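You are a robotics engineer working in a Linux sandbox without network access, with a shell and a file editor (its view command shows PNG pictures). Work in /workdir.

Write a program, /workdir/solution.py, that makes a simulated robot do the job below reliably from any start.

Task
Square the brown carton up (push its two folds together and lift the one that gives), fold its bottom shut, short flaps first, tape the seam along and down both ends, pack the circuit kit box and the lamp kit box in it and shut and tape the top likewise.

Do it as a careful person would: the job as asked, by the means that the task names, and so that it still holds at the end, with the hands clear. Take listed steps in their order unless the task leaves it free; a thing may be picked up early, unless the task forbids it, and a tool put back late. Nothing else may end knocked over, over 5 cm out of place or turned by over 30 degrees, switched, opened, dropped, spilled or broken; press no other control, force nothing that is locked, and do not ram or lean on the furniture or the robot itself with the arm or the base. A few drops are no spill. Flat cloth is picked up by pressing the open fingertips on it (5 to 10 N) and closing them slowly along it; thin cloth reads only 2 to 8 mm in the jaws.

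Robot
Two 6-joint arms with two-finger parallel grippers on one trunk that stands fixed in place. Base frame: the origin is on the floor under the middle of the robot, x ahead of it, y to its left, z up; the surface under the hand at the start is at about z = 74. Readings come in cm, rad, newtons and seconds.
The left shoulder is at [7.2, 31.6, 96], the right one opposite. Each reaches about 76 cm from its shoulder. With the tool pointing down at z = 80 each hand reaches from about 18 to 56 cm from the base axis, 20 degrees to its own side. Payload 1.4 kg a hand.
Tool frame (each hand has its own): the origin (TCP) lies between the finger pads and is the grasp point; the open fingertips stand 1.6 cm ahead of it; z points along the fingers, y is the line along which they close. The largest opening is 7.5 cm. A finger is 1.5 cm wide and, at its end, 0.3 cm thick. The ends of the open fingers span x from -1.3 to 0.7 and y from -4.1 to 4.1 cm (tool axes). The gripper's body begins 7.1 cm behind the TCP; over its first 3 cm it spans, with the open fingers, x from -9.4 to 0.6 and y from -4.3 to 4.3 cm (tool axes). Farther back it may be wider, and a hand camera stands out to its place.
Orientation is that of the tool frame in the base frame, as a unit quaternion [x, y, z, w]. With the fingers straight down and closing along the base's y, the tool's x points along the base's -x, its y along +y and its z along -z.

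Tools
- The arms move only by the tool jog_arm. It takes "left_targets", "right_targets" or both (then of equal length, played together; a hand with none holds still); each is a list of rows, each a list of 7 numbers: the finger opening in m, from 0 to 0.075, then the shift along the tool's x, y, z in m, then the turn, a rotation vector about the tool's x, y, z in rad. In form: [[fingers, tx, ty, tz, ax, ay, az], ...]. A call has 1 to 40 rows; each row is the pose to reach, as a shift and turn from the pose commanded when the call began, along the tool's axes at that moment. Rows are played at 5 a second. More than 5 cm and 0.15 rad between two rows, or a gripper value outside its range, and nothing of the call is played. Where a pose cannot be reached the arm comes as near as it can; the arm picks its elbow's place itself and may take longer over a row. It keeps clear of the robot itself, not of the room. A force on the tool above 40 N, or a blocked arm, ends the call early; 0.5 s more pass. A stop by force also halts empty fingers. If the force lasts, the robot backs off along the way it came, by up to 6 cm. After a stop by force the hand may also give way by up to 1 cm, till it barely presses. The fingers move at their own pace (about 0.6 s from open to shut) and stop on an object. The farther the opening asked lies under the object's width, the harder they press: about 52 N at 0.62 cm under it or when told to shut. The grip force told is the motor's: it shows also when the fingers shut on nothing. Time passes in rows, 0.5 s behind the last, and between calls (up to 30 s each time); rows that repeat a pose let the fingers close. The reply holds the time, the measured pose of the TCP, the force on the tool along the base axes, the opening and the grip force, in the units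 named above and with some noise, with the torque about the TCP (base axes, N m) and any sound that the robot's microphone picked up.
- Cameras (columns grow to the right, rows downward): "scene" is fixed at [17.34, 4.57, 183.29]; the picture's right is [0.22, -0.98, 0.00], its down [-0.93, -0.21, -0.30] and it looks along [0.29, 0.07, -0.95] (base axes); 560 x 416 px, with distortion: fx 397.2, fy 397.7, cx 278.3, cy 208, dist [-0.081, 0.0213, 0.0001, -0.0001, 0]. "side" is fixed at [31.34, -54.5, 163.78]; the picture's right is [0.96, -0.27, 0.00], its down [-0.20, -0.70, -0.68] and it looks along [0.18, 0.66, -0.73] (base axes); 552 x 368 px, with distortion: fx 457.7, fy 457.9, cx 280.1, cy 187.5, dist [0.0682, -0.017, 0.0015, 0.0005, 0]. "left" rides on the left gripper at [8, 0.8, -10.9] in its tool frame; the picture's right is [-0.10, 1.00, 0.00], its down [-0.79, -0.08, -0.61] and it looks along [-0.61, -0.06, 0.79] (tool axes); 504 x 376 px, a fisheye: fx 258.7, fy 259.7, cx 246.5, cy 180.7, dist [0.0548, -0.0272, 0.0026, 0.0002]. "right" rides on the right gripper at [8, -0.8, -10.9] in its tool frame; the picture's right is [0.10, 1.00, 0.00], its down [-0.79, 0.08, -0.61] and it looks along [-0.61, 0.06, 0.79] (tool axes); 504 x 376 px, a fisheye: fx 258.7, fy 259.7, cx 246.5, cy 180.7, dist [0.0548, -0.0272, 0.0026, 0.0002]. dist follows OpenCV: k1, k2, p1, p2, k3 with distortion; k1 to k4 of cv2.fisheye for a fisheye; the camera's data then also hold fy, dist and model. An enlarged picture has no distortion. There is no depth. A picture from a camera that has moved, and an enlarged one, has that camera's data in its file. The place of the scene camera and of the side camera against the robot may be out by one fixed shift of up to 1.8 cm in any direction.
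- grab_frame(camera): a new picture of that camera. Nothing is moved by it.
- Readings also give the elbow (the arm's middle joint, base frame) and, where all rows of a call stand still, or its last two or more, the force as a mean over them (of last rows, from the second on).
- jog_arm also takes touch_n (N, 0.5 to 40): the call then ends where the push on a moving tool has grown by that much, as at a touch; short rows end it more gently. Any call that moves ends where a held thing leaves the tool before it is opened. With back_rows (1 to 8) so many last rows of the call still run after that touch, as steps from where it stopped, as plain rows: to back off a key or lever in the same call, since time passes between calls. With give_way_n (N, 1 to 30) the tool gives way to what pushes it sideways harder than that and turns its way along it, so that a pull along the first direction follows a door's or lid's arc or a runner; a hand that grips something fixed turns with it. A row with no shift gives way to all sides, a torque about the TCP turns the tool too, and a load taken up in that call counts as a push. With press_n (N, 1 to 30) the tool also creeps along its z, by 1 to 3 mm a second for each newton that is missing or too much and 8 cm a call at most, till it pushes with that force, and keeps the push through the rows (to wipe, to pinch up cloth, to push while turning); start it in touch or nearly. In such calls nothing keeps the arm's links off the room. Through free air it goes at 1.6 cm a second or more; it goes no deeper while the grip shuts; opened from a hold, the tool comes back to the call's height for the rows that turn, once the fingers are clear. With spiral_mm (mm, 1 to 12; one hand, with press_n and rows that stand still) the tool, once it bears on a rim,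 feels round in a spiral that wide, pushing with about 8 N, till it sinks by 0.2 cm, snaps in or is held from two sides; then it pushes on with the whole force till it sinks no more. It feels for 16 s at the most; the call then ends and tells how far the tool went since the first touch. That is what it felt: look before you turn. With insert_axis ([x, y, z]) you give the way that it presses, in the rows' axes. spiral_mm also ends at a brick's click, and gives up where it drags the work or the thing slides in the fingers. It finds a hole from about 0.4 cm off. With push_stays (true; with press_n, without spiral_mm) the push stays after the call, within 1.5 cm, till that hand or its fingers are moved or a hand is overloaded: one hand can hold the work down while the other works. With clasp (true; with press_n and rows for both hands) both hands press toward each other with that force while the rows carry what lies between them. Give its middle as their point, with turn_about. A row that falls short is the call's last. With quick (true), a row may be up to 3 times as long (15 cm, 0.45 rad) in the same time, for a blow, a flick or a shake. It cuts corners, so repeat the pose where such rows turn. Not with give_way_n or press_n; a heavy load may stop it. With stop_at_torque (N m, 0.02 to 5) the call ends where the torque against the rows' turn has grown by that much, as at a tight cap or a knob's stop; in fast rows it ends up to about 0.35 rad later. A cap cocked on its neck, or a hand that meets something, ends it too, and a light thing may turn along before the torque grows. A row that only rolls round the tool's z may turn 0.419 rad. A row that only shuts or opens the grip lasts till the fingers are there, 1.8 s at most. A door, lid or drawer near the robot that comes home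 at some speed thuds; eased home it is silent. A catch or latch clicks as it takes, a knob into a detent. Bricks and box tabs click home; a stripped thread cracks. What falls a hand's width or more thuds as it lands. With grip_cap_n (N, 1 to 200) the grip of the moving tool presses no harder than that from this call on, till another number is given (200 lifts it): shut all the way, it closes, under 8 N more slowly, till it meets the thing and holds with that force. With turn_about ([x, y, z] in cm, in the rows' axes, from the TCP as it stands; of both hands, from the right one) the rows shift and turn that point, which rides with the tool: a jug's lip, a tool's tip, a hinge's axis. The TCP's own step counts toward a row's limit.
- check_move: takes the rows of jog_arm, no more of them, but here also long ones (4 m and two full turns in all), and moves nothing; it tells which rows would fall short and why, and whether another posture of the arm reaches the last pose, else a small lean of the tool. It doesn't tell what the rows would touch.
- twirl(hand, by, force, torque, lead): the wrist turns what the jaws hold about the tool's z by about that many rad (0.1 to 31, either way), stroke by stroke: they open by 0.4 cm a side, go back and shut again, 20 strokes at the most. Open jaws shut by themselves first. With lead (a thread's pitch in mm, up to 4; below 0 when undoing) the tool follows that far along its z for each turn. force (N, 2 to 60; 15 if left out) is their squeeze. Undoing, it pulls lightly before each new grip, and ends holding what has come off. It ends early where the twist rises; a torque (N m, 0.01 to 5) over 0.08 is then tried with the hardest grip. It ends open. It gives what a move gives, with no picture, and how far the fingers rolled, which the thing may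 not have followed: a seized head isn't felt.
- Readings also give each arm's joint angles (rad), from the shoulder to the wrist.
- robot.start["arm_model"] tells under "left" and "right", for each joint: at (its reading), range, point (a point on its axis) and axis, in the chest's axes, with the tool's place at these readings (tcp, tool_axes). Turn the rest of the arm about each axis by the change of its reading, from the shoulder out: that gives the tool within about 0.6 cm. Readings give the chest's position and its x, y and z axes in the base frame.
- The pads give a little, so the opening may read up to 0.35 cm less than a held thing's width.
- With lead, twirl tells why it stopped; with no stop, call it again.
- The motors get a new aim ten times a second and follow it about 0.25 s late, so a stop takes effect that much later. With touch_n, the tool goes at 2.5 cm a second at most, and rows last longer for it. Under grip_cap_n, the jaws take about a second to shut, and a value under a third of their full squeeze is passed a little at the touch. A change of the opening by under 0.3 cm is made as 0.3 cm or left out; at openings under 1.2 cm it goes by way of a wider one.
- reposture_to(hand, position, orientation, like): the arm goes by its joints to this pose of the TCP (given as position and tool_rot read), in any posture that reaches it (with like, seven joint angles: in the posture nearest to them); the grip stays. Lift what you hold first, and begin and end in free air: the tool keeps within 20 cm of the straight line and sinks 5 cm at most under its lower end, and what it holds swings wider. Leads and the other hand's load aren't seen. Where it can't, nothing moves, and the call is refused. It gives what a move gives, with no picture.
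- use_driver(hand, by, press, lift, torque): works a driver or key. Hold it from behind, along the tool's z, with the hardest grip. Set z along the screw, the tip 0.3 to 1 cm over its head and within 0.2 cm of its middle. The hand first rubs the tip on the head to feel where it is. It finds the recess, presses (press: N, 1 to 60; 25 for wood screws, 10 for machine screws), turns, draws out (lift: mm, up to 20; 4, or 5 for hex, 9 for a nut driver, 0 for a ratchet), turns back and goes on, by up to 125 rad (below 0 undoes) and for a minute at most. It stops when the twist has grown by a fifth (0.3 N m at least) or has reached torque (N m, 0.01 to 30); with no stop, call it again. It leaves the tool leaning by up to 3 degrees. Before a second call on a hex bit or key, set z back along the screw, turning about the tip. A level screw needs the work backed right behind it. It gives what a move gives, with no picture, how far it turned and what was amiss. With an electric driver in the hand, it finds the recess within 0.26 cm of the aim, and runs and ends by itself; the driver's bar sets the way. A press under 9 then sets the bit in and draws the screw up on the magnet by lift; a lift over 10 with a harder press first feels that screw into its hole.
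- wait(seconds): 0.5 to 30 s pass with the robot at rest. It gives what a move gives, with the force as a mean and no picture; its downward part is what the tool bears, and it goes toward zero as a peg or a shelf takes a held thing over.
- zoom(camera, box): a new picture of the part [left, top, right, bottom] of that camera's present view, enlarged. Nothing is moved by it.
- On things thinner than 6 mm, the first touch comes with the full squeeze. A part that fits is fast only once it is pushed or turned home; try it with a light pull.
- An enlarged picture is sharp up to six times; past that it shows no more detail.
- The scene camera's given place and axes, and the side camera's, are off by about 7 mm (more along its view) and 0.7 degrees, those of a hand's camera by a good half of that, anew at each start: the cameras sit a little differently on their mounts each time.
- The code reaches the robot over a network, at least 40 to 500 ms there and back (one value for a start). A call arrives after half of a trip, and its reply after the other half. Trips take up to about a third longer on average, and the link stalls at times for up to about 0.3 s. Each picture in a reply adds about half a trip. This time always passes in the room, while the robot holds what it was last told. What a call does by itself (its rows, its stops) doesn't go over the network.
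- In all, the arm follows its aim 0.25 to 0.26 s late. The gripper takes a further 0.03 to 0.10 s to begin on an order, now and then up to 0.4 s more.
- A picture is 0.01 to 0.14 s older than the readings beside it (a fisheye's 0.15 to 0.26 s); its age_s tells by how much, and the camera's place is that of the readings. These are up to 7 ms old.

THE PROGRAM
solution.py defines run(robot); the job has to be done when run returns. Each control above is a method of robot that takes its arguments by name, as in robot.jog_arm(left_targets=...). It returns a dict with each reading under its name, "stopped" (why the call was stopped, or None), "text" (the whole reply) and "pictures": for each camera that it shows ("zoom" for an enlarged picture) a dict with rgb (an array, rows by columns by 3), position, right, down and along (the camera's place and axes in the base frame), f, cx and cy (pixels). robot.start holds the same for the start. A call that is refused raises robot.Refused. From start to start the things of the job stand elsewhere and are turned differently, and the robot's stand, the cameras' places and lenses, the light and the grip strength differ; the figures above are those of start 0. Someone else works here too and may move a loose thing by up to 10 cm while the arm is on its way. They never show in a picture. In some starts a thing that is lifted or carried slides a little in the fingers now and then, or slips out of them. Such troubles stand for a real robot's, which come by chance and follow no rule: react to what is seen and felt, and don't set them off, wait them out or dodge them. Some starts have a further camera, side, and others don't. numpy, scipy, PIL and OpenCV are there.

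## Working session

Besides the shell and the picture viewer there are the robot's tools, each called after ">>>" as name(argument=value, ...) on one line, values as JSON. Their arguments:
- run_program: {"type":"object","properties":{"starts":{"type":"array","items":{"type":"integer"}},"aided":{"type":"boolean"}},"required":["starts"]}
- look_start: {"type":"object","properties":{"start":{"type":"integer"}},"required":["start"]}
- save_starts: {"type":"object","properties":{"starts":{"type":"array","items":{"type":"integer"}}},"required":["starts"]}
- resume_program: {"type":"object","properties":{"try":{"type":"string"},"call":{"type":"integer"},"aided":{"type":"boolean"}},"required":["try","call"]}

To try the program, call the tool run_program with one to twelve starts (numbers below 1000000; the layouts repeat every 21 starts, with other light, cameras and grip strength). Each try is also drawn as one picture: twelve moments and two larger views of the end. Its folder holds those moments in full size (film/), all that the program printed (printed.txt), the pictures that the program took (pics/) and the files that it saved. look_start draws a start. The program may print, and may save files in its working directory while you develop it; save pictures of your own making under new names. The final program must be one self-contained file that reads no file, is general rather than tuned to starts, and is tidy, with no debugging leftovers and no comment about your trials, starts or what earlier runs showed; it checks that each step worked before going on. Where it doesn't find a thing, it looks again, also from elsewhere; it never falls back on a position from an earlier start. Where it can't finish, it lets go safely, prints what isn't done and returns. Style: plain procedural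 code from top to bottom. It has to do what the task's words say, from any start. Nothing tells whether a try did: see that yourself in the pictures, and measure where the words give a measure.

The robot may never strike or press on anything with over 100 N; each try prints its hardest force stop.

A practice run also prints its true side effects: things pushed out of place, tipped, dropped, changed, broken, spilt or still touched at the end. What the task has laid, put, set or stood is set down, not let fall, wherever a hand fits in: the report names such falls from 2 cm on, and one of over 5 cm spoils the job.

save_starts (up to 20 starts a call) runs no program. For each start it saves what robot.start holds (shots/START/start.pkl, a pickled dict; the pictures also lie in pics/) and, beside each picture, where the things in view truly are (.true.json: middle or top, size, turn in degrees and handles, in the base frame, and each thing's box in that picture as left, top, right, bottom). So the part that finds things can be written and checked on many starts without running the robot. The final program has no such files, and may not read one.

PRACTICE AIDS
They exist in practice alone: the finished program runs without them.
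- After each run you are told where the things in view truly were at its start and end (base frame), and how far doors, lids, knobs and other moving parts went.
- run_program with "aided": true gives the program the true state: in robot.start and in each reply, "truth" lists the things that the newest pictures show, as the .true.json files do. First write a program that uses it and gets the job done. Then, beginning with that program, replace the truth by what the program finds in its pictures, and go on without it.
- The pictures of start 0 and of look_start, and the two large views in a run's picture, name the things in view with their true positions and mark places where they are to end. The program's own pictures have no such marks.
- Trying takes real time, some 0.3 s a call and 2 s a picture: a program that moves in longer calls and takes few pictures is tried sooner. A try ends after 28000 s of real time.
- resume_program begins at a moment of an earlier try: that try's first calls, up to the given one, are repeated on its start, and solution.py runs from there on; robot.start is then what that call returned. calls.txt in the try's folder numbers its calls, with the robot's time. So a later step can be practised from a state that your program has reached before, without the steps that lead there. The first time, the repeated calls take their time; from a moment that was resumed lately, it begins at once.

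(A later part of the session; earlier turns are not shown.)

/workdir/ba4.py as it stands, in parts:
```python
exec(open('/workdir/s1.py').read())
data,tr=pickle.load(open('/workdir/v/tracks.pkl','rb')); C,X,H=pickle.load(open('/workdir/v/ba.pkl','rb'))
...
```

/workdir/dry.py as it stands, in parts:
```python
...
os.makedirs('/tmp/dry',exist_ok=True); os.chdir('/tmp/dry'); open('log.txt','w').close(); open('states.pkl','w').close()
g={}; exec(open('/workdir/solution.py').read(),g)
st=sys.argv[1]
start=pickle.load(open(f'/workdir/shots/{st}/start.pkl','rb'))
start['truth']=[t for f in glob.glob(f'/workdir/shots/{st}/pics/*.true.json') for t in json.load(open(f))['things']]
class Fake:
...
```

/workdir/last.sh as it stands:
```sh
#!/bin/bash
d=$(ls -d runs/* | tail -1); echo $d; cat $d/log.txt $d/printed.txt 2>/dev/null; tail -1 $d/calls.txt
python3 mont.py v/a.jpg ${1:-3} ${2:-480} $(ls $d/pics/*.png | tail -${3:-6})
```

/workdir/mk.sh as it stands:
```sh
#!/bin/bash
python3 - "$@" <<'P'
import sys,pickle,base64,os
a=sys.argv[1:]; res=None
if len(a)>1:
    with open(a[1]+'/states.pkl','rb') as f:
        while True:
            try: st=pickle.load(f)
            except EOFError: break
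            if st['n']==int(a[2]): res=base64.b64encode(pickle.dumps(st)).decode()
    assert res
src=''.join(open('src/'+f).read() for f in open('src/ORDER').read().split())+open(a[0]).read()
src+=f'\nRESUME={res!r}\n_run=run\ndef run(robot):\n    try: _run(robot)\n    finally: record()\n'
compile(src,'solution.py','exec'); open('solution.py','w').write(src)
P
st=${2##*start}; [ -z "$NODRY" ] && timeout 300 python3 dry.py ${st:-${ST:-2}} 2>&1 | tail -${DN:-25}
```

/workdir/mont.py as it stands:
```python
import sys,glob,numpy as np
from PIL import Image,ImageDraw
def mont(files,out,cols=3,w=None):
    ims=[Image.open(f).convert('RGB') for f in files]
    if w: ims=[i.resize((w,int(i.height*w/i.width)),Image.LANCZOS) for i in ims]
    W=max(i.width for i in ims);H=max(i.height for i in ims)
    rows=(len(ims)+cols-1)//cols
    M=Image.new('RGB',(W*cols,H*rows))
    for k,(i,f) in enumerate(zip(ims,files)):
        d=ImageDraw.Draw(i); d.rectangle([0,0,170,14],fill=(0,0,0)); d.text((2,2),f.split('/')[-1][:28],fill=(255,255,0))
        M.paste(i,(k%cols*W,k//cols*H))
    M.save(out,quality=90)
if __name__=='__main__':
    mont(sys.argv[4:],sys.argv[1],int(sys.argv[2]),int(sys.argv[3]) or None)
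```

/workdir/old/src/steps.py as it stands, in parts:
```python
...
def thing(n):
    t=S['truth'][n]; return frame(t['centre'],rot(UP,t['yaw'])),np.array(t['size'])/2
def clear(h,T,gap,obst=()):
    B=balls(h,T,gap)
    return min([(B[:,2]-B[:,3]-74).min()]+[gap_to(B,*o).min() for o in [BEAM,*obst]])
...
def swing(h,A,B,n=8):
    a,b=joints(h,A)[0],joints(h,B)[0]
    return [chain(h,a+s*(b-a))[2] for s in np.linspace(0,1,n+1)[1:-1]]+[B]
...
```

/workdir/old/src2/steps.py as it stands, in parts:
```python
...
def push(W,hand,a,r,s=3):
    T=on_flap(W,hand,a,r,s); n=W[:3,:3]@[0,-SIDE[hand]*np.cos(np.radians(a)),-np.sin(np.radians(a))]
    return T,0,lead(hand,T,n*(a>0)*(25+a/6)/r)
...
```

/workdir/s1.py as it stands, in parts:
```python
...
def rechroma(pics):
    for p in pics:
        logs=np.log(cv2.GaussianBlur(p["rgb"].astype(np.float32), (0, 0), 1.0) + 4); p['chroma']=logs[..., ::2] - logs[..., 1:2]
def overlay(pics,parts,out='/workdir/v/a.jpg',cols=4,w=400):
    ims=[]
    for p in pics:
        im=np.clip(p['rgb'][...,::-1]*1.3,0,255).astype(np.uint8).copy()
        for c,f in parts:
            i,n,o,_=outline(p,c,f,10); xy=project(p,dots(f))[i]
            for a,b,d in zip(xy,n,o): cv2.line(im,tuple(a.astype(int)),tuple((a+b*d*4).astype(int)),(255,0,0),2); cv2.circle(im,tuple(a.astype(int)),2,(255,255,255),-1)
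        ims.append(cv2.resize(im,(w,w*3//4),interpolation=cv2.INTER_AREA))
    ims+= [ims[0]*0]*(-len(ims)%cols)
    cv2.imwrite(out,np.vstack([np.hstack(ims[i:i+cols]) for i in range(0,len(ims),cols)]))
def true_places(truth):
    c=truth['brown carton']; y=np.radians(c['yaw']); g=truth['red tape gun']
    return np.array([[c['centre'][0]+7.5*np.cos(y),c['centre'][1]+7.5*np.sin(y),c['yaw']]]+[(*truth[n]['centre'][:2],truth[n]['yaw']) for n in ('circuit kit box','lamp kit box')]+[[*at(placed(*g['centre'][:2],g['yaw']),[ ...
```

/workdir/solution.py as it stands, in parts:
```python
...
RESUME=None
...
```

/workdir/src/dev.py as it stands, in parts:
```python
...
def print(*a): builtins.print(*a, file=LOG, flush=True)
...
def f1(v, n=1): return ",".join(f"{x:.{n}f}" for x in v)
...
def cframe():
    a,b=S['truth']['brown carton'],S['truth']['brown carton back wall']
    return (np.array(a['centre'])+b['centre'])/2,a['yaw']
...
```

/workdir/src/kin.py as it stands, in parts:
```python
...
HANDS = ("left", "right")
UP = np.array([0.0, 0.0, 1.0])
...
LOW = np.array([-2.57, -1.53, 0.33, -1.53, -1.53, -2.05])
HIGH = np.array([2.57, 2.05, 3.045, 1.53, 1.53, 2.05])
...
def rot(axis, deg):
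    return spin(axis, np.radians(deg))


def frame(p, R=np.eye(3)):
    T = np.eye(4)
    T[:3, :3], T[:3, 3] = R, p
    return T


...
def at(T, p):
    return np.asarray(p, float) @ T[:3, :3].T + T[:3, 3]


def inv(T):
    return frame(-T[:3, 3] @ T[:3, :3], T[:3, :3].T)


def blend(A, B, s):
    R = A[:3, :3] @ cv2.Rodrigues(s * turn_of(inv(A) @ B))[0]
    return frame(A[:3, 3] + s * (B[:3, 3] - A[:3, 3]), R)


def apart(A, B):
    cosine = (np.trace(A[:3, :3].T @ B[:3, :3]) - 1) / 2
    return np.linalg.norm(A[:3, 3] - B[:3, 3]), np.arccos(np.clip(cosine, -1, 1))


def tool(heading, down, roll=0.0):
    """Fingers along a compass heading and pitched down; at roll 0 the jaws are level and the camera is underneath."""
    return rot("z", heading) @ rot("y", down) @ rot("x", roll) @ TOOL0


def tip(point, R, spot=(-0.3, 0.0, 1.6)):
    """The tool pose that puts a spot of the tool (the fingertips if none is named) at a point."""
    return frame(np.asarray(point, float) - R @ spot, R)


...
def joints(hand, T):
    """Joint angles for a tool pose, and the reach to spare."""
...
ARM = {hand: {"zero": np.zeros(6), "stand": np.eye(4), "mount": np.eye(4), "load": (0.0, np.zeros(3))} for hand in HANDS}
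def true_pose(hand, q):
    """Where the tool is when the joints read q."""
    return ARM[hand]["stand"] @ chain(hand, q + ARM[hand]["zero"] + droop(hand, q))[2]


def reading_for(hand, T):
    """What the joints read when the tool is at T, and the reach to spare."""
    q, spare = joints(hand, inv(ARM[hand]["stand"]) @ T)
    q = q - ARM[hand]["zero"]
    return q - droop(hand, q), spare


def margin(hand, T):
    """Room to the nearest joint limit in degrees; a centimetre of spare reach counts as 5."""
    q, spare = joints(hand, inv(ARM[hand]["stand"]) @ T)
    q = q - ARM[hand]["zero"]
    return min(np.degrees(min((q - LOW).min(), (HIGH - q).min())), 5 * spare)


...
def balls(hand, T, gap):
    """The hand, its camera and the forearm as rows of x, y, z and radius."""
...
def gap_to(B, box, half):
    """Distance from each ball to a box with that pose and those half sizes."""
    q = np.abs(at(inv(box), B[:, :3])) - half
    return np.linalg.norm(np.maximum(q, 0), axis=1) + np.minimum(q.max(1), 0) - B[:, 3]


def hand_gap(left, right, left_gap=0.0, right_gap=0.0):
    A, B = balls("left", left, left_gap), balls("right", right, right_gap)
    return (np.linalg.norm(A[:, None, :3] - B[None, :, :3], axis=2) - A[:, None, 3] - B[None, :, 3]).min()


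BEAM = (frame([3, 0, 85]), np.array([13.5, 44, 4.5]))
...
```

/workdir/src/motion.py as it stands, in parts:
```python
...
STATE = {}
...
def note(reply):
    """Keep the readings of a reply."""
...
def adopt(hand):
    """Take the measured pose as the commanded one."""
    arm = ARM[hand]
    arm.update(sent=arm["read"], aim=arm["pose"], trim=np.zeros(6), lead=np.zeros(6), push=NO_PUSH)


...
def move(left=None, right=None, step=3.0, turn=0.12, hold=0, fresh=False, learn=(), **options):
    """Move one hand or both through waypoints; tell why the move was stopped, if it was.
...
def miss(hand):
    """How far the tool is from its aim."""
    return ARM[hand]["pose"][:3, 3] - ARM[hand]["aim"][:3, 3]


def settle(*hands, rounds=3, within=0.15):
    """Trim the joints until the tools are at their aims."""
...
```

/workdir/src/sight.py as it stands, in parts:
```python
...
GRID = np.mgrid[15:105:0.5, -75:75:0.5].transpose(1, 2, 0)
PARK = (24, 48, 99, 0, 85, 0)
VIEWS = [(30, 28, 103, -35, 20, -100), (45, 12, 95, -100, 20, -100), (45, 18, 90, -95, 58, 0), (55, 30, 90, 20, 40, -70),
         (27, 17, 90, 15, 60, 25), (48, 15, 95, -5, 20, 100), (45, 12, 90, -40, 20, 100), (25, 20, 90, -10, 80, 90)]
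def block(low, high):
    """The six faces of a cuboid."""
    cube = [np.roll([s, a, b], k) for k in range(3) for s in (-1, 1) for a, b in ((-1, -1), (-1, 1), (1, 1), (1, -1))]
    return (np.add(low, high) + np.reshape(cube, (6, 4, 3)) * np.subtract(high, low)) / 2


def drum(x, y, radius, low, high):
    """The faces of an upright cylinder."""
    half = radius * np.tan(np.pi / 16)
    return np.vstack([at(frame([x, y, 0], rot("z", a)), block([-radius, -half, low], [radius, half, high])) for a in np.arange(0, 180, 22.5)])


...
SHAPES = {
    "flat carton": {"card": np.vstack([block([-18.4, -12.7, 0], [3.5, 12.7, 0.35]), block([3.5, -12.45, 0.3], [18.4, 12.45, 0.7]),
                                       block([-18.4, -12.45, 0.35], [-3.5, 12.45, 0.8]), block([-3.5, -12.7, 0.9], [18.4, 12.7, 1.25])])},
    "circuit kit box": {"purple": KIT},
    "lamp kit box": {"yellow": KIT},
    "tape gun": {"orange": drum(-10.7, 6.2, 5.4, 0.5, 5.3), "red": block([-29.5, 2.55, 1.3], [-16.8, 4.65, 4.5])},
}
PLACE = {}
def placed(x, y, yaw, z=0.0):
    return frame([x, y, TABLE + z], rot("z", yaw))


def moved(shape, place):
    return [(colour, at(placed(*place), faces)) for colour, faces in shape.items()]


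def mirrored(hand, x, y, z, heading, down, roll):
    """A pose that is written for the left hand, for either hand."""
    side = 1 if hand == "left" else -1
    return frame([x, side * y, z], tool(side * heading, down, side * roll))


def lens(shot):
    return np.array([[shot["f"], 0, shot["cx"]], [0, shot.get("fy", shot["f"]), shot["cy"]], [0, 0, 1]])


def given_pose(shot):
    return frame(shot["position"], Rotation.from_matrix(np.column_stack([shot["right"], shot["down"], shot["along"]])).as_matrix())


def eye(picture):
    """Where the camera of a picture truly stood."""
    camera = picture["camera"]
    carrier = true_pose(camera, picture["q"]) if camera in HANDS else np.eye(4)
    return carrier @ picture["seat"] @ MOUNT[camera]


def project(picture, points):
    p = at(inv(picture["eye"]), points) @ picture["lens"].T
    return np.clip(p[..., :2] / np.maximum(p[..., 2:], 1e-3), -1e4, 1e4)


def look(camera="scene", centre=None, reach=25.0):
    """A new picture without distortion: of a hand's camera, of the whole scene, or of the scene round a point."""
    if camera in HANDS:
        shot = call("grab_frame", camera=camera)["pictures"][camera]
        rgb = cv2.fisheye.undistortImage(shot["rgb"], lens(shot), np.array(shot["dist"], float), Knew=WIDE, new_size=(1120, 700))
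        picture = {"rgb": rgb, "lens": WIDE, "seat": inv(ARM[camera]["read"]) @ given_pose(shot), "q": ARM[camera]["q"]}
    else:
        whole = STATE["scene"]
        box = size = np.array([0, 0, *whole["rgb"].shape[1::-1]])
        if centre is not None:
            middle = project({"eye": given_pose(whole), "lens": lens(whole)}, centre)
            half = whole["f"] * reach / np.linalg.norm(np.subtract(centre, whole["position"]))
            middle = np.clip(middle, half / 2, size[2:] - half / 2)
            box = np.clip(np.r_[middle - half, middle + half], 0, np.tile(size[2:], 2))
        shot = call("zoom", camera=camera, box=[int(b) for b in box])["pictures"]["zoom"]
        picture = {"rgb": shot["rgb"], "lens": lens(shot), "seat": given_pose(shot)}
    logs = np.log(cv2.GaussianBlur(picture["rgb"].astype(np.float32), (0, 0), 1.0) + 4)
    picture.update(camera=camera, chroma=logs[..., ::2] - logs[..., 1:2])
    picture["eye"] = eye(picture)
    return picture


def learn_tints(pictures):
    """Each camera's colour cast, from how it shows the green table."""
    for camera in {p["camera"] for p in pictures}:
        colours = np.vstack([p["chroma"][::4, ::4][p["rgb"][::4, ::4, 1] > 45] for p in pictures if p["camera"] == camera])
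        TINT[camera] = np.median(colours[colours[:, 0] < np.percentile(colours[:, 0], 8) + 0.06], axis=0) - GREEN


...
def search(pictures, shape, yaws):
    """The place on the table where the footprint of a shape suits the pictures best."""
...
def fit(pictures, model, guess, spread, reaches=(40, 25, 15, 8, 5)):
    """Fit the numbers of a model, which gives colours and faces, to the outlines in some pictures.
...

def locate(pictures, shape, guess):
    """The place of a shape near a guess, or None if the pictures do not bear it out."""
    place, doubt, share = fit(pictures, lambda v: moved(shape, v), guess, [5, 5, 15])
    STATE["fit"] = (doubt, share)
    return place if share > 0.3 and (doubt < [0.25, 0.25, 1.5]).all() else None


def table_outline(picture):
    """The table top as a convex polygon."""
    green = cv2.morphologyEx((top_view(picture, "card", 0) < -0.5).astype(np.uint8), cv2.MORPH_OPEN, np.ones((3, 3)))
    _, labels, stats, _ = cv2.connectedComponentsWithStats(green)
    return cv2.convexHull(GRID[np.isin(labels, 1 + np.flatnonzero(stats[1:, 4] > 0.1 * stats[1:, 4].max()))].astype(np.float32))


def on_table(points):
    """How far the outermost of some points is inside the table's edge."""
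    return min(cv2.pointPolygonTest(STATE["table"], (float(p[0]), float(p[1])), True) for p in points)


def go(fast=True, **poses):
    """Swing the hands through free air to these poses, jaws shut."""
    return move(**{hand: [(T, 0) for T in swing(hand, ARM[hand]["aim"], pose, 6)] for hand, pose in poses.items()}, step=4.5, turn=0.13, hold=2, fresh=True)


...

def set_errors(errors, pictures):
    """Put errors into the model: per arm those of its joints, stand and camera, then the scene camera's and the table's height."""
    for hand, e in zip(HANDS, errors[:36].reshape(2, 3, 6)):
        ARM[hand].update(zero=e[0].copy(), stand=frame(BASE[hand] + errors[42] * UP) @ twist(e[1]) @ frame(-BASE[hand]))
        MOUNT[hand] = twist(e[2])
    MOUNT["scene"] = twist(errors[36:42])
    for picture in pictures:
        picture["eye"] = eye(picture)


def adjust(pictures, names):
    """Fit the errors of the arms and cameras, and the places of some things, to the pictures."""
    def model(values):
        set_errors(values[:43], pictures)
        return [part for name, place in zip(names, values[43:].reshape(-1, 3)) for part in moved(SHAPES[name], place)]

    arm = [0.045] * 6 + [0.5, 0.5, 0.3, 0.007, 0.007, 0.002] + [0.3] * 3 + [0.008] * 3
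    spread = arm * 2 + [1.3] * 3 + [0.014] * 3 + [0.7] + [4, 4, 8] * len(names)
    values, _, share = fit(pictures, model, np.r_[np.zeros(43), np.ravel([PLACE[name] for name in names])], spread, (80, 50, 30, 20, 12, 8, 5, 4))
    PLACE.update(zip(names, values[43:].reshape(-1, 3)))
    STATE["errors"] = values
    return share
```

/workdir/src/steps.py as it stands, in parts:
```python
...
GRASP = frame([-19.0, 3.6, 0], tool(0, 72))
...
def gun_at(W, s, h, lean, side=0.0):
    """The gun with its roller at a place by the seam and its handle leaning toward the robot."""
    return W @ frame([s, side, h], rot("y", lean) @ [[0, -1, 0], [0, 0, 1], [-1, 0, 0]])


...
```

```bash
cd /workdir && python3 - <<'E'
s=open('src/sight.py').read()
s=s.replace('drum(-10.7, 6.2, 5.4, 0.5, 5.3), "red": block([-29.5, 2.55, 1.3], [-16.8, 4.65, 4.5])','drum(-10.7, 6.2, 5.3, 0.6, 5.4), "red": block([-29.5, 2.6, 1.4], [-16.8, 4.6, 4.5])')
open('src/sight.py','w').write(s)
E
cat > lay2.py <<'E'
exec(open('/workdir/s1.py').read()); import glob,json
L={}; ims=[]
for s in list(range(20))+[104]:
    st=pickle.load(open(f'/workdir/shots/{s}/start.pkl','rb')); sh=st['pictures']['scene']
    p={'rgb':cv2.undistort(sh['rgb'],lens(sh),np.array(sh['dist'])),'lens':lens(sh),'eye':given_pose(sh),'camera':'scene'}; rechroma([p]); learn_tints([p])
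    T={}
    for k in range(s%21,s%21+1):
        for d in glob.glob('/workdir/shots/*'):
            if int(d.split('/')[-1])%21==k:
                for f in glob.glob(d+'/pics/*.true.json'): T.update({t['name']:t for t in json.load(open(f))['things']})
    if 'brown carton' not in T:
        b=T['brown carton back wall']; a=np.degrees(np.arctan2(b['axis'][1],b['axis'][0]))+90-360; T['brown carton']={'yaw':(a+180)%360-180,'centre':np.array(b['centre'])-15*rot('z',a)[:,0]}
    if 'red tape gun' not in T: T['red tape gun']={'centre':{7:[55.4,-34.6],10:[57.5,-35],15:[52,-30]}[s],'yaw':10}
    tp=true_places(T); c=search([p],SHAPES['flat carton'],range(-180,0,6)); c=fit([p],lambda v:moved(SHAPES['flat carton'],v),c,[5,5,15],(15,8,5,3))[0]
    G=placed(*tp[0])@inv(placed(*c)); tab=table_outline(p)[:,0]; tab=at(G,np.c_[tab,tab[:,0]*0])[:,:2].astype(np.float32)
    L[s%21]={'places':dict(zip(SHAPES,tp)),'table':tab}
    im=cv2.remap(p['rgb'][...,::-1],project(p,at(inv(G),np.dstack([GRID,np.full(GRID.shape[:2],74.)]))).astype(np.float32),None,1); im=np.clip(im*1.4,0,255).astype(np.uint8).copy()
    px=lambda P:np.rint((np.array(P)[:,1::-1]-[-75,15])*2).astype(np.int32)
    cv2.polylines(im,[px(tab)],True,(0,255,255)); cv2.polylines(im,[px(at(placed(41.5,-12,185.5),[[-11,-7.5,0],[11,-7.5,0],[11,7.5,0],[-11,7.5,0]]))],True,(255,0,0))
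    im=im[::-1,::-1].copy(); cv2.putText(im,str(s%21),(3,20),0,.7,(255,255,255),2); ims.append(im)
    STATE['table']=tab; print(s%21,f1(c-tp[0]),'edge x at y=10,0,-10,-20,-30:',[next((x for x in range(15,90) if on_table([[x,y]])>0),0) for y in (10,0,-10,-20,-30)])
pickle.dump(L,open('/workdir/layouts.pkl','wb'))
ims+=[ims[0]*0]*(-len(ims)%5); cv2.imwrite('/workdir/v/a.jpg',np.vstack([np.hstack(ims[i:i+5]) for i in range(0,len(ims),5)]))
E
python3 lay2.py
```

```text
0 -0.1,0.0,0.1 edge x at y=10,0,-10,-20,-30: [34, 34, 34, 34, 34]
1 0.3,-0.8,-0.4 edge x at y=10,0,-10,-20,-30: [30, 30, 30, 30, 30]
2 -0.1,-1.4,-0.3 edge x at y=10,0,-10,-20,-30: [30, 30, 30, 30, 30]
3 0.9,-0.8,-0.3 edge x at y=10,0,-10,-20,-30: [30, 30, 30, 30, 30]
4 2.5,-1.9,0.6 edge x at y=10,0,-10,-20,-30: [29, 29, 29, 29, 29]
5 0.6,-1.4,-0.8 edge x at y=10,0,-10,-20,-30: [29, 29, 29, 29, 29]
6 -0.4,-1.2,0.1 edge x at y=10,0,-10,-20,-30: [34, 35, 35, 35, 35]
7 4.1,0.4,0.3 edge x at y=10,0,-10,-20,-30: [34, 34, 34, 35, 36]
8 -0.2,-0.8,-1.0 edge x at y=10,0,-10,-20,-30: [29, 29, 34, 39, 45]
9 1.2,0.1,-0.1 edge x at y=10,0,-10,-20,-30: [25, 25, 25, 25, 25]
10 -0.4,-0.9,0.6 edge x at y=10,0,-10,-20,-30: [35, 34, 34, 34, 34]
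11 0.9,-1.5,-0.1 edge x at y=10,0,-10,-20,-30: [25, 25, 25, 25, 25]
12 1.3,0.4,-0.2 edge x at y=10,0,-10,-20,-30: [24, 24, 24, 25, 25]
13 0.7,0.7,-1.0 edge x at y=10,0,-10,-20,-30: [30, 30, 30, 30, 30]
14 1.3,-1.1,0.3 edge x at y=10,0,-10,-20,-30: [51, 41, 31, 21, 15]
15 0.7,-0.5,0.0 edge x at y=10,0,-10,-20,-30: [35, 35, 35, 35, 35]
16 0.6,1.4,-1.1 edge x at y=10,0,-10,-20,-30: [58, 49, 40, 32, 24]
17 0.5,0.0,0.5 edge x at y=10,0,-10,-20,-30: [35, 35, 35, 35, 35]
18 -0.6,0.4,-0.5 edge x at y=10,0,-10,-20,-30: [24, 24, 25, 25, 25]
19 -0.5,-1.1,0.4 edge x at y=10,0,-10,-20,-30: [30, 30, 30, 30, 33]
20 -1.5,-0.8,0.7 edge x at y=10,0,-10,-20,-30: [34, 34, 34, 34, 34]
```

View /workdir/v/a.jpg

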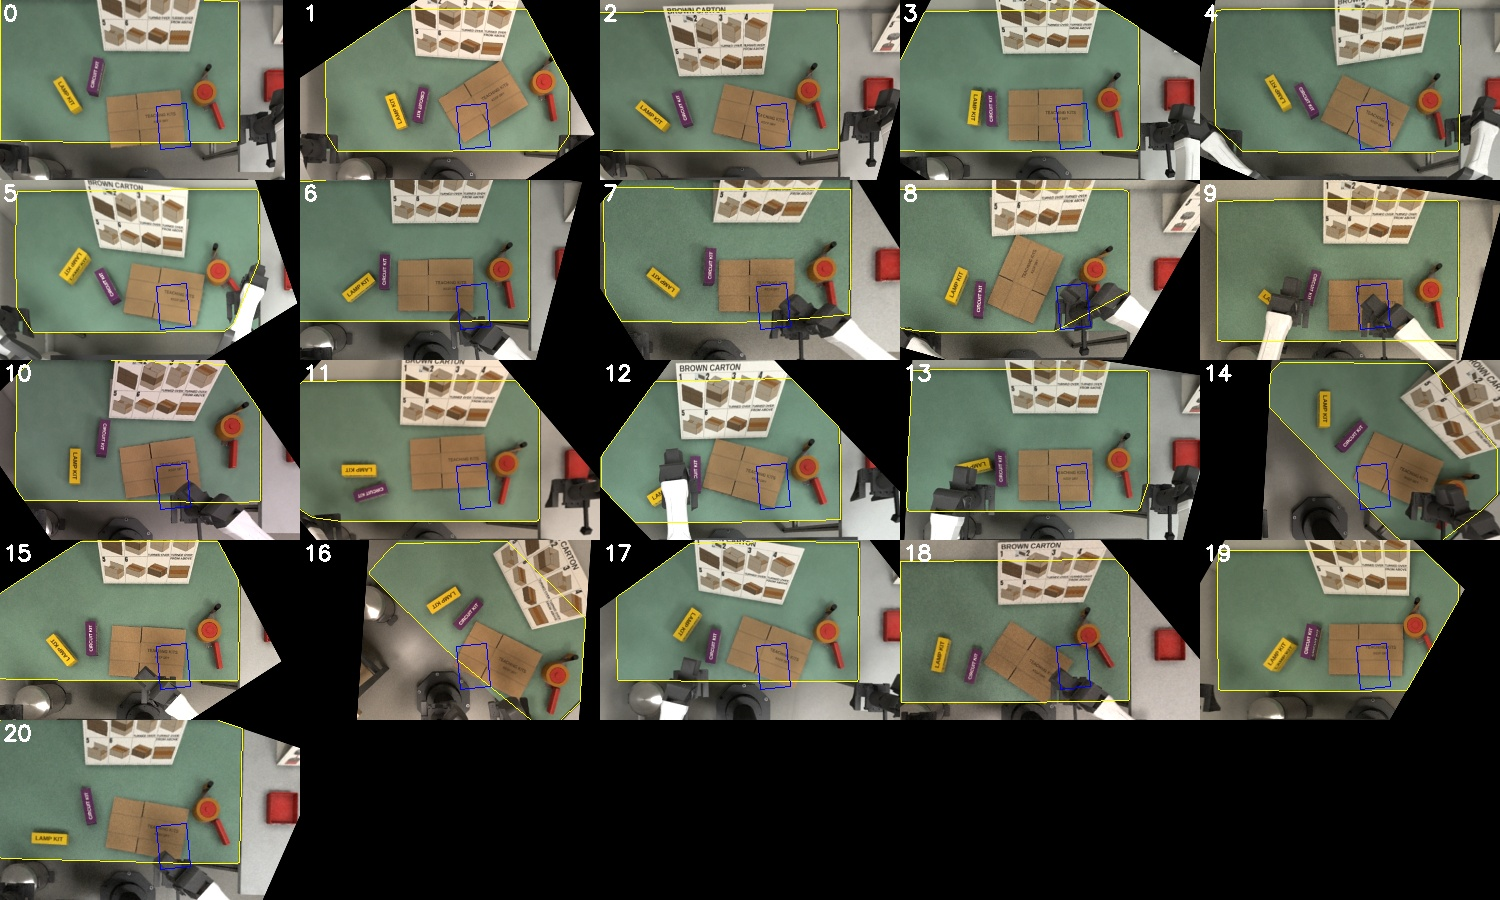

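```bash
cd /workdir && cat > /tmp/p.py <<'E'
exec(open('/workdir/s1.py').read())
for top in (91.8,84.7):
  for pitch,along in ((50,-18.5),(63,-18.5),(75,-18.5),(63,-22),(50,-22),(40,-20)):
    G=frame([along,3.6,0],tool(0,pitch)); out=[]
    for x in (42,44,46,48):
        best=(-99,)
        for yaw in range(170,206,3):
            W=frame([x,-10,top],rot('z',yaw))
            far=gun_at(W,-12.6,-3.8,16)@G
            mid=[gun_at(W,s,h,l)@G for s,h,l in ((-12,3,26),(-8,1.2,28),(0,1.2,38))]
            for slide in (0,4):
                W2=W@frame([-slide,0,0]); near=[gun_at(W2,s,h,l)@G for s,h,l in ((13.3,1,50),(12.4,-5.5,55),(12.4,-5.5,41))]
                m=[margin('right',far),min(margin('right',T) for T in mid+near),min(gap_to(balls('right',T,2),*BEAM).min() for T in near)]
                best=max(best,(min(m[0],m[1],3*m[2])-slide*.3,yaw,slide,*np.round(m).astype(int).tolist()))
        out.append(f'x{x}: '+str(best[1:]))
    print(top,pitch,along,*out)
W=frame([44,-10,91.8],rot('z',187)); T=gun_at(W,-12.6,-3.8,16)@frame([-18.5,3.6,0],tool(0,63)); q,sp=joints('right',T); print(np.degrees(q),sp)
E
python3 /tmp/p.py
```

```text
91.8 50 -18.5 x42: (188, 0, 7, 9, 6) x44: (182, 4, 9, 7, 8) x46: (179, 0, 6, 5, 7) x48: (176, 0, 2, 3, 7)
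91.8 63 -18.5 x42: (188, 0, 9, 9, 5) x44: (185, 4, 6, 9, 8) x46: (179, 4, 11, 6, 9) x48: (176, 4, 9, 7, 10)
91.8 75 -18.5 x42: (188, 0, 7, 6, 5) x44: (185, 4, 7, 11, 8) x46: (182, 4, 7, 10, 9) x48: (179, 4, 7, 10, 9)
91.8 63 -22 x42: (185, 0, 12, 8, 7) x44: (182, 4, 10, 7, 8) x46: (179, 4, 8, 6, 9) x48: (176, 4, 5, 6, 9)
91.8 50 -22 x42: (182, 4, 13, 10, 8) x44: (179, 4, 10, 6, 8) x46: (176, 4, 7, 3, 9) x48: (173, 4, 3, 0, 9)
91.8 40 -20 x42: (185, 4, 7, 12, 8) x44: (182, 4, 3, 9, 9) x46: (176, 4, 4, 0, 9) x48: (176, 0, -5, -4, 8)
84.7 50 -18.5 x42: (197, 4, 7, 11, 3) x44: (194, 0, 3, 5, 1) x46: (188, 4, 4, 1, 4) x48: (185, 4, 0, 2, 5)
84.7 63 -18.5 x42: (194, 4, 8, 13, 2) x44: (191, 4, 5, 10, 3) x46: (188, 4, 2, 7, 4) x48: (182, 4, 7, 3, 5)
84.7 75 -18.5 x42: (191, 4, 8, 6, 2) x44: (188, 4, 8, 7, 3) x46: (185, 4, 8, 9, 5) x48: (182, 4, 7, 9, 4)
84.7 63 -22 x42: (194, 4, 6, 13, 2) x44: (191, 0, 4, 9, 1) x46: (188, 0, 2, 1, 2) x48: (182, 4, 6, -1, 4)
84.7 50 -22 x42: (194, 4, 10, 7, 3) x44: (191, 0, 6, 3, 1) x46: (188, 4, 2, 0, 4) x48: (182, 4, 4, -2, 4)
84.7 40 -20 x42: (197, 4, 8, 6, 3) x44: (194, 0, 3, 3, 2) x46: (188, 4, 3, -1, 4) x48: (182, 4, 3, -2, 4)
[ 5.18 58.57 27.37 81.57 63.45 86.08] 0.36324755744610115
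```

```bash
cd /workdir && cp src/steps.py old/b/steps_tape.py && cp src/dev.py old/b/dev_old.py && python3 - <<'E'
s=open('src/sight.py').read()
s=s.replace('"flat carton": {','"carton": {')
s=s.replace('''        whole = STATE["scene"]
        box = size = np.array([0, 0, *whole["rgb"].shape[1::-1]])''','''        whole = STATE["scene"]
        box = size = np.array([0, 0, *whole["size"]])''')
s=s.replace('''def locate(pictures, shape, guess):
    """The place of a shape near a guess, or None if the pictures do not bear it out."""
    place, doubt, share = fit(pictures, lambda v: moved(shape, v), guess, [5, 5, 15])
    STATE["fit"] = (doubt, share)
    return place if share > 0.3 and (doubt < [0.25, 0.25, 1.5]).all() else None
''','''def locate(pictures, shape, guess):
    """The place of a shape near a guess, or None if the pictures do not bear it out."""
    place, doubt, share = fit(pictures, lambda v: moved(shape, v), guess, [5, 5, 15])
    return place if share > 0.25 and (doubt < [0.2, 0.2, 1.2]).all() else None
''')
a=s.index('def go('); b=s.index('def set_errors')
s=s[:a]+s[b:]
s=s.replace('    STATE["errors"] = values\n','')
s+='''

# ---------------------------------------------------------------- getting about

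class Stuck(Exception):
    """A step could not be done."""


def bounds(name, place=None):
    """The pose and half sizes of the box round a thing."""
    points = np.vstack(list(SHAPES[name].values())).reshape(-1, 3)
    low, high = points.min(0), points.max(0)
    return placed(*(PLACE[name] if place is None else place)) @ frame((low + high) / 2), (high - low) / 2


def obstacles(*but):
    return [bounds(name) for name in PLACE if name not in but]


def raised(hand, T, by):
    """A pose lifted by that much, or as near to it as the arm gets."""
    return true_pose(hand, np.clip(reading_for(hand, frame(by * UP) @ T)[0], LOW + 0.1, HIGH - 0.1)) if by else T


def travel(left=None, right=None):
    """Bring hands to (pose, opening) through free air, over whatever stands in the way."""
    ways = {}
    for hand, goal in zip(HANDS, (left, right)):
        if goal is not None:
            (B, opening), A, routes = goal, ARM[hand]["aim"], []
            for up, down in sorted(itertools.product((0, 4, 9, 15), repeat=2), key=sum):
                route = [raised(hand, A, up)] + swing(hand, raised(hand, A, up), raised(hand, B, down), 8)
                routes.append((min(clear(hand, T, max(opening, ARM[hand]["grip"]), obstacles()) for T in route), route))
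                if routes[-1][0] > 2.5:
                    break
            route = max(routes, key=lambda r: r[0])[1]
            ways[hand] = [route[0]] + [(T, opening) for T in route[1:] + [B]]
    return move(**ways, step=4.2, turn=0.125, hold=1, fresh=True)


def park(*hands):
    travel(**{hand: (mirrored(hand, *PARK), 0) for hand in hands})


def find(name, hands=HANDS):
    """Look for a thing: where it was, then all over the table, then with the given hands out of the way and through their cameras."""
    shape, yaws = SHAPES[name], np.arange(-180, 180 if name == "tape gun" else 0, 6)
    last = PLACE.get(name)
    for stage in range(4):
        if stage == 0 and last is not None:
            box, half = bounds(name)
            place = locate([look("scene", box[:3, 3], np.linalg.norm(half) + 7)], shape, last)
        else:
            pictures = []
            if stage == 3:
                for view in VIEWS[2:5]:
                    travel(**{hand: (raised(hand, mirrored(hand, *view), 4), 0) for hand in hands})
                    pictures += [look(hand) for hand in hands]
            if stage >= 2 and hands:
                park(*hands)
            guess = search(pictures + [look()], shape, yaws)
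            box, half = bounds(name, guess)
            place = locate(pictures + [look("scene", box[:3, 3], np.linalg.norm(half) + 7)], shape, guess)
        if place is not None:
            if name != "tape gun":
                place[2] += 180 * np.round(((-90 if last is None else last[2]) - place[2]) / 180)
            PLACE[name] = place
            return placed(*place)
    raise Stuck(f"the {name} is not to be seen")


def calibrate():
    """Find the things, and the errors of the arms and cameras, by looking at the things from many sides."""
    names = ["carton", "circuit kit box", "lamp kit box"]
    park(*HANDS)
    for _ in range(3):
        pictures = [look()]
        learn_tints(pictures)
        STATE["table"] = table_outline(pictures[0])
        for name in names:
            pictures.append(look("scene", find(name)[:3, 3], 26 if name == "carton" else 16))
        for views in zip(VIEWS, VIEWS[::-1]):
            move(**{hand: swing(hand, ARM[hand]["aim"], mirrored(hand, *view), 6) for hand, view in zip(HANDS, views)}, step=4.5, turn=0.14, hold=2)
            pictures += [look(hand) for hand in HANDS]
        park(*HANDS)
        before = [PLACE[name] for name in names]
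        if max(np.abs(at(find(name), [8, 0, 0]) - at(placed(*place), [8, 0, 0])).max() for name, place in zip(names, before)) > 0.6:
            continue
        learn_tints(pictures)
        share = adjust(pictures, names)
        for hand, arm in ARM.items():
            arm.update(pose=true_pose(hand, arm["q"]), aim=true_pose(hand, joints(hand, arm["sent"])[0]))
        if share > 0.3:
            STATE["table"] = table_outline(pictures[0])
            gun = locate(pictures, SHAPES["tape gun"], search(pictures, SHAPES["tape gun"], range(-180, 180, 6)))
            PLACE["tape gun"] = gun if gun is not None else place_of(find("tape gun"))
            return
    raise Stuck("the cameras do not agree on where the things are")


def begin(robot):
    whole = robot.start["pictures"]["scene"]
    STATE.update(robot=robot, scene={**whole, "rgb": None, "size": whole["rgb"].shape[1::-1]})
    note(robot.start)
    for hand in HANDS:
        adopt(hand)
        ARM[hand]["grip"] = ARM[hand]["gap"]
'''
s=s.replace('''def moved(shape''','''def place_of(T):
    return np.array([T[0, 3], T[1, 3], np.degrees(np.arctan2(T[1, 0], T[0, 0]))])


def moved(shape''')
open('src/sight.py','w').write(s)
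E
cat > src/dev.py <<'E'


import time, pickle, builtins, os
np.set_printoptions(precision=2, suppress=True, linewidth=150)
LOG = open("log.txt", "a"); DRY = bool(os.environ.get("DRY"))
def print(*a): builtins.print(*a, file=LOG, flush=True)
S = STATE; KEPT = ("ARM", "MOUNT", "TINT", "PLACE", "SHAPES")
def f1(v, n=1): return ",".join(f"{x:.{n}f}" for x in v)
def seen(r):
    if "truth" in r:
        S.setdefault("truth", {}).update({t["name"]: t for t in r["truth"]})
        if r.get("pictures"): S["seen"] = {t["name"] for t in r["truth"]}
_begin, _call, _play, _find, _calibrate, _look = begin, call, play, find, calibrate, look
def begin(robot):
    if RESUME:
        import base64
        st = pickle.loads(base64.b64decode(RESUME))
        for k in KEPT: globals()[k].update(st.pop(k))
        for k in list(PLACE):
            if k not in st["placed"]: del PLACE[k]
        S.update(st, robot=robot)
        if not DRY: note(robot.start)
    else: S.update(n=0); _begin(robot)
    seen(robot.start)
def record():
    with open("states.pkl", "ab") as f: pickle.dump({**{k: v for k, v in S.items() if k != "robot"}, **{k: globals()[k] for k in KEPT}, "placed": list(PLACE)}, f)
def call(name, **kw):
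    record(); S["n"] += 1
    r = _call(name, **kw); seen(r)
    for h in HANDS:
        if h + "_ft_torque" in r: ARM[h]["torque"] = np.array(r[h + "_ft_torque"])
    if r.get("heard") and "rip" not in str(r["heard"]): print(f"[{S['n']}] heard", r["heard"])
    if r.get("stopped") and "as was asked" not in r["stopped"]: print(f"[{S['n']}] STOP", r["stopped"][:150])
    return r
def play(path, options):
    for h, rows in path.items():
        m = min(margin(h, r["aim"]) for r in rows); c = min(clear(h, r["aim"], r["grip"]) for r in rows)
        if m < 4 or c < -1.2: print(f"!! [{S['n']}] {h} margin {m:.1f} clear {c:.1f}", np.degrees(reading_for(h, min((r["aim"] for r in rows), key=lambda T: margin(h, T)))[0]).round())
    n = len(next(iter(path.values())))
    g = min(hand_gap(a["sent"], b["sent"], a["grip"], b["grip"]) for a, b in zip(*(path.get(h, [ARM[h]] * n) for h in HANDS)))
    if g < 3.8: print(f"!! [{S['n']}] hands {g:.1f}")
    return _play(path, options)
def find(name, hands=HANDS):
    if DRY: return placed(*PLACE[name])
    n = S["n"]; old = PLACE.get(name); T = _find(name, hands)
    if S["n"] - n > 1 and old is not None: print(f"[{S['n']}] find {name} took {S['n'] - n} calls", f1(old), "->", f1(PLACE[name]))
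    return T
def look(*a, **k): return None if DRY else _look(*a, **k)
def calibrate():
    if DRY:
        L = pickle.load(open("/workdir/layouts.pkl", "rb"))[int(os.environ["DRY"]) % 21]; PLACE.update(L["places"]); S["table"] = L["table"]; park(*HANDS); return
    _calibrate(); print(f"[{S['n']}] calibrated", *(f1(np.degrees(ARM[h]["zero"])) for h in HANDS), *map(f1, PLACE.values()))
    if "brown carton back wall" in S.get("truth", {}):
        b = S["truth"]["brown carton back wall"]; y = np.degrees(np.arctan2(b["axis"][1], b["axis"][0])) + 90
        S["G"] = placed(*PLACE["carton"]) @ frame([7.5, 0, 0], rot("z", .55)) @ inv(placed(*b["centre"][:2], y))
def mine(p): return at(S.get("G", np.eye(4)), p)
def show(tag="", hands=HANDS):
    out = f"[{S['n']}] {tag} "
    for h in hands:
        h = {"l": "left", "r": "right"}.get(h, h); a = ARM[h]
        out += f"{h[0].upper()} {f1(a['pose'][:3,3])} e{f1(miss(h))}/{np.degrees(apart(a['pose'],a['aim'])[1]):.0f} F{f1(a['force'],0)} g{a['gap']:.1f} "
    print(out)
def parts(tag=""):
    T = S.get("truth", {})
    if "brown carton" not in T: return
    g = lambda n: f"{T['brown carton ' + n]['now']:.0f}" if 'brown carton ' + n in S.get("seen", T) else "-"
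    c = T["brown carton"]
    print(f"[{S['n']}] {tag}", f"c {f1(cframe()[0])} y{c['yaw']:.0f} t{c['tilt']}", "wall", g("right wall"), g("left wall"),
          *(e[0] + "(lrfb) " + " ".join(g(f"{s} {e} flap") for s in ("left", "right", "front", "back")) for e in ("bottom", "top")))
def cframe():
    a, b = S["truth"]["brown carton"], S["truth"]["brown carton back wall"]
    return mine((np.array(a["centre"]) + b["centre"]) / 2), a["yaw"]
def snap(tag="", P=None, rad=24):
    if not DRY: look("scene", bounds("carton")[0][:3, 3] if P is None else P, rad); parts(tag)
def gun_true(W):
    g = S["truth"]["red tape gun"]; c, h = (at(inv(W), mine(p)) for p in (g["centre"], g["handles"][0]))
    d = h - c; l = np.degrees(np.arctan2(d[0], d[2])) - 9.8; G = gun_at(np.eye(4), 0, 0, l)
    r = c - at(G, [-14.15, 5.2, 0]); r[1] = c[1] - d[1] * 14.15 / 9.3
    m = inv(W) @ ARM["right"]["pose"] @ inv(GRASP)
    return f"roller true {f1(r)} l{l:.0f} read {f1(m[:3,3])} l{np.degrees(np.arctan2(-m[0,0],-m[2,0])):.0f}"
E
sed -i 's/^st=sys.argv\[1\]$/st=sys.argv[1]/; s/^g={}; exec/os.environ["DRY"]=sys.argv[1]; g={}; exec/' dry.py
echo > src/steps.py
cat > e45.py <<'E'
def run(robot):
    begin(robot); calibrate(); C=find('carton'); parts('start')
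    def tips(C,h,f=0): return {hand:(C@tip([k*13,-3,h],tool(90+k*45,48,k*90)),0,-f*UP) for hand,k in zip(HANDS,(-1,1))}
    D=placed(48,1,-85)
    travel(**{h:v[:2] for h,v in tips(C,4).items()})
    move(**tips(C,1.5),step=1,hold=1); settle(*HANDS,rounds=1); show('near')
    move(**tips(C,.8,10),step=.5,hold=2); show('pressed')
    for s in (.33,.66,1):
        move(**tips(blend(C,D,s),.8,10),step=1,hold=1,learn=HANDS); show('drag'); snap()
    settle(*HANDS); show('drag')
    move(**tips(D,4),step=1,fresh=True); park(*HANDS); find('carton'); print(PLACE['carton']); parts()
E
./mk.sh e45.py
```

```text
Traceback (most recent call last):
  File "/workdir/dry.py", line 24, in <module>
    g['run'](r); builtins.print('dry ok, calls to',g['S']['n'])
    ~~~~~~~~^^^
  File "<string>", line 789, in run
  File "<string>", line 775, in run
  File "<string>", line 743, in calibrate
  File "<string>", line 627, in park
  File "<string>", line 618, in travel
  File "<string>", line 618, in <genexpr>
  File "<string>", line 602, in obstacles
  File "<string>", line 596, in bounds
KeyError: 'flat carton'
```

```bash
cd /workdir && python3 - <<'E'
import pickle
L=pickle.load(open('layouts.pkl','rb'))
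for l in L.values(): l['places']={k.replace('flat ',''):v for k,v in l['places'].items()}
pickle.dump(L,open('layouts.pkl','wb'))
E
./mk.sh e45.py
```

```text
dry ok, calls to 10
```

>>> run_program(starts=[2], aided=true)

```text
start 2: the program ran to its end; ended at 92 s after 56 calls; force stops 0; side effects: none; picture: runs/070_start2/film.png
truly, at the start (base frame, cm): brown carton middle [48.0, 4.7, 74.2], turned -104.0 degrees; circuit kit box middle [49.1, 32.3, 77.2], turned 18.0 degrees; brown carton inside top [43.6, 5.8, 81.8], turned -104.0 degrees; lamp kit box middle [45.8, 46.6, 77.2], turned -130.0 degrees; red tape gun middle [54.0, -29.7, 76.9], turned 16.0 degrees; brown carton right bottom flap middle [35.2, -11.1, 74.4], turned to -0.0 degrees (shut 90.0, open 0.0); brown carton right wall middle [43.4, -13.2, 74.4], turned to 2.0 degrees (shut 90.0, open 0.0); brown carton back bottom flap middle [35.7, -7.6, 75.1], turned to 0.0 degrees (shut 90.0, open 0.0); brown carton back wall middle [44.3, -9.8, 75.1], turned to 178.0 degrees (shut 90.0, open 0.0); brown carton back top flap middle [52.9, -12.0, 75.1], turned to 0.0 degrees (shut 90.0, open 0.0); scrap tray middle [56.5, -63.0, 75.5], turned -90.0 degrees
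truly, at the end (base frame, cm): brown carton middle [46.1, 8.3, 74.2], turned -87.0 degrees; circuit kit box middle [49.1, 32.3, 77.2], turned 18.0 degrees; brown carton inside top [41.6, 8.1, 81.8], turned -87.0 degrees; lamp kit box middle [45.8, 46.6, 77.2], turned -130.0 degrees; red tape gun middle [54.0, -29.7, 76.9], turned 16.0 degrees; scrap tray middle [56.5, -63.0, 75.5], turned -90.0 degrees
truly, parts that move: brown carton right bottom flap turns from 90 (shut) to 0 (open) degrees: -0 at the start, -0 to 0.1 on the way, 0.1 at the end; brown carton right wall turns from 90 (shut) to 0 (open) degrees: 2 at the start, 2 to 2 on the way, 2 at the end; brown carton back bottom flap turns from 90 (shut) to 0 (open) degrees: 0 at the start, 0 to 0 on the way, 0 at the end; brown carton back wall turns from 90 (shut) to 0 (open) degrees: 178 at the start, 178 to 178 on the way, 178 at the end; brown carton back top flap turns from 90 (shut) to 0 (open) degrees: 0 at the start, 0 to 0 on the way, 0 at the end; brown carton front bottom flap turns from 90 (shut) to 0 (open) degrees: 0 at the start, 0 to 0.2 on the way, 0.2 at the end; brown carton left bottom flap turns from 90 (shut) to 0 (open) degrees: 0 at the start, 0 to 0 on the way, 0 at the end; brown carton left wall turns from 90 (shut) to 0 (open) degrees: 2 at the start, 2 to 2 on the way, 2 at the end
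```

```bash
cd /workdir && ./last.sh 4 360 4
```

```text
runs/070_start2
[39] calibrated -1.3,-0.6,-0.8,-4.3,1.3,-2.3 -0.7,0.1,0.2,-3.2,0.9,3.2 47.6,-3.0,-104.6 50.8,32.1,-162.3 47.6,46.2,-130.8 70.5,-31.3,16.3
[40] start c 47.5,-3.0,74.7 y-104 t0 wall - - b(lrfb) - - - - t(lrfb) - - - -
[43] near L 47.2,11.3,76.7 e0.0,-0.0,0.0/0 F0,0,3 g0.0 R 40.4,-14.9,76.7 e-0.0,0.1,-0.0/0 F-2,-2,4 g0.0 
[44] pressed L 46.9,11.5,75.9 e-0.3,0.2,-0.1/1 F-4,6,14 g0.0 R 40.5,-14.8,76.3 e0.1,0.1,0.3/1 F-9,-10,20 g0.0 
[45] drag L 45.6,12.1,75.9 e-0.1,-0.3,-0.1/1 F2,4,8 g0.0 R 42.2,-14.6,76.3 e0.3,-0.2,0.3/2 F-7,-6,16 g0.0 
[46]  c 47.8,-2.0,74.7 y-97 t0 wall 2 2 b(lrfb) 0 0 0 0 t(lrfb) 0 - 0 0
[47] drag L 44.1,12.9,75.9 e-0.2,-0.4,-0.1/1 F1,1,6 g0.0 R 43.9,-13.9,76.3 e0.4,-0.1,0.3/1 F-4,-7,16 g0.0 
[48]  c 48.0,-0.9,74.7 y-89 t0 wall 2 2 b(lrfb) 0 0 0 0 t(lrfb) 0 - 0 0
[49] drag L 42.7,14.0,76.0 e-0.2,-0.2,-0.0/1 F3,-3,3 g0.0 R 45.3,-13.0,76.3 e0.1,-0.1,0.3/0 F-0,-3,11 g0.0 
[50]  c 47.9,0.5,74.7 y-83 t0 wall 2 2 b(lrfb) 0 0 0 0 t(lrfb) 0 - 0 0
[53] drag L 42.9,14.2,75.9 e-0.0,0.1,-0.1/1 F-5,0,11 g0.0 R 45.2,-12.9,76.3 e-0.0,-0.1,0.3/1 F1,-2,10 g0.0 
[ 47.99   0.51 -87.37]
[56]  c 47.9,0.4,74.7 y-87 t0 wall - - b(lrfb) - - - - t(lrfb) - - - -
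56 91.4 s zoom
```

```bash
cd /workdir
cat > e46.py <<'E'
def backstop(C,x,h,f=0): return C@tip([x,-2,h],tool(35,48,-90),(-.9,0,1.6)),0,f*C[:3,0],np.array([0,0,1.6])
OUTER=np.array([.6,-3.75,1.6])
def cage(C,x,h,b,push=(0,0)): return C@tip([x,-2,h],rot("y",b)@tool(90,75),OUTER),7.5,C[:3,:3]@[-push[0],0,-push[1]],OUTER
def arc(C,a,push):
    t=np.radians(a); return cage(C,3.2+15*np.cos(t)+.3*np.sin(t),.7+15*np.sin(t)-1.8,15,push)
def run(robot):
    begin(robot); C=find('carton')
    def tell(tag):
        l,r=at(inv(C)@ARM['left']['pose'],[-.9,0,1.6]),at(inv(C)@ARM['right']['pose'],OUTER)
        print(tag,'L',f1(l,2),'R',f1(r,2),'d',round(np.linalg.norm(l-r),2),'F',f1(ARM['left']['force']@C[:3,:3],0),f1(ARM['right']['force']@C[:3,:3],0))
    travel(left=backstop(C,-20,3)[:2],right=cage(C,20,4,10)[:2])
    move(left=backstop(C,-19.5,.7),right=cage(C,19.5,1.2,10),step=1,hold=1); settle(*HANDS,rounds=1)
    move(left=backstop(C,-18.8,.35),right=cage(C,18.8,.9,10),step=.5,hold=1); settle(*HANDS,within=.08); tell('near')
    move(left=backstop(C,-18.4,.35,6),right=cage(C,18.4,.9,10,(6,0)),step=.3,hold=2); tell('touch')
    move(left=backstop(C,-18.4,.35,18),right=cage(C,18.4,.9,10,(18,0)),step=.4,hold=2); tell('squeeze'); snap()
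    move(left=backstop(C,-18.4,.35,25),right=cage(C,18.1,3.5,10,(25,2)),step=.4,hold=2); tell('lift'); snap()
    move(left=backstop(C,-18.4,.35,25),right=cage(C,16.9,7,10,(25,4)),step=.4,hold=2); tell('lift'); snap(); snap('',None,24)
    for a,f in ((45,14),(65,10),(85,8),(100,7)):
        move(left=backstop(C,-18.4,.35,f),right=[arc(C,b,(f,f*.4)) for b in (a-10,a)],step=.8,hold=1); tell(a); snap()
    move(left=[backstop(C,-21,1.5),backstop(C,-26,9),backstop(C,-28,18)],right=arc(C,100,(3,8)),fresh=True); tell('left'); snap()
    for a in (118,135):
        move(right=[arc(C,b,(3,8)) for b in (a-9,a)],step=.8,hold=2); tell(a); snap()
    move(right=[frame((135-b)*.06*UP)@arc(C,b,(0,0))[0] for b in (125,110,95,80)]+[frame(8*UP)@arc(C,75,(0,0))[0]],step=1.5,fresh=True); snap('end')
E
./mk.sh e46.py runs/070_start2 56
```

```text
!! [69] right margin 1.1 clear 9.6 [44. 69. 24. 68.  1. 40.]
!! [70] right margin 2.1 clear 10.4 [43. 66. 28. 67.  1. 39.]
dry ok, calls to 71
```

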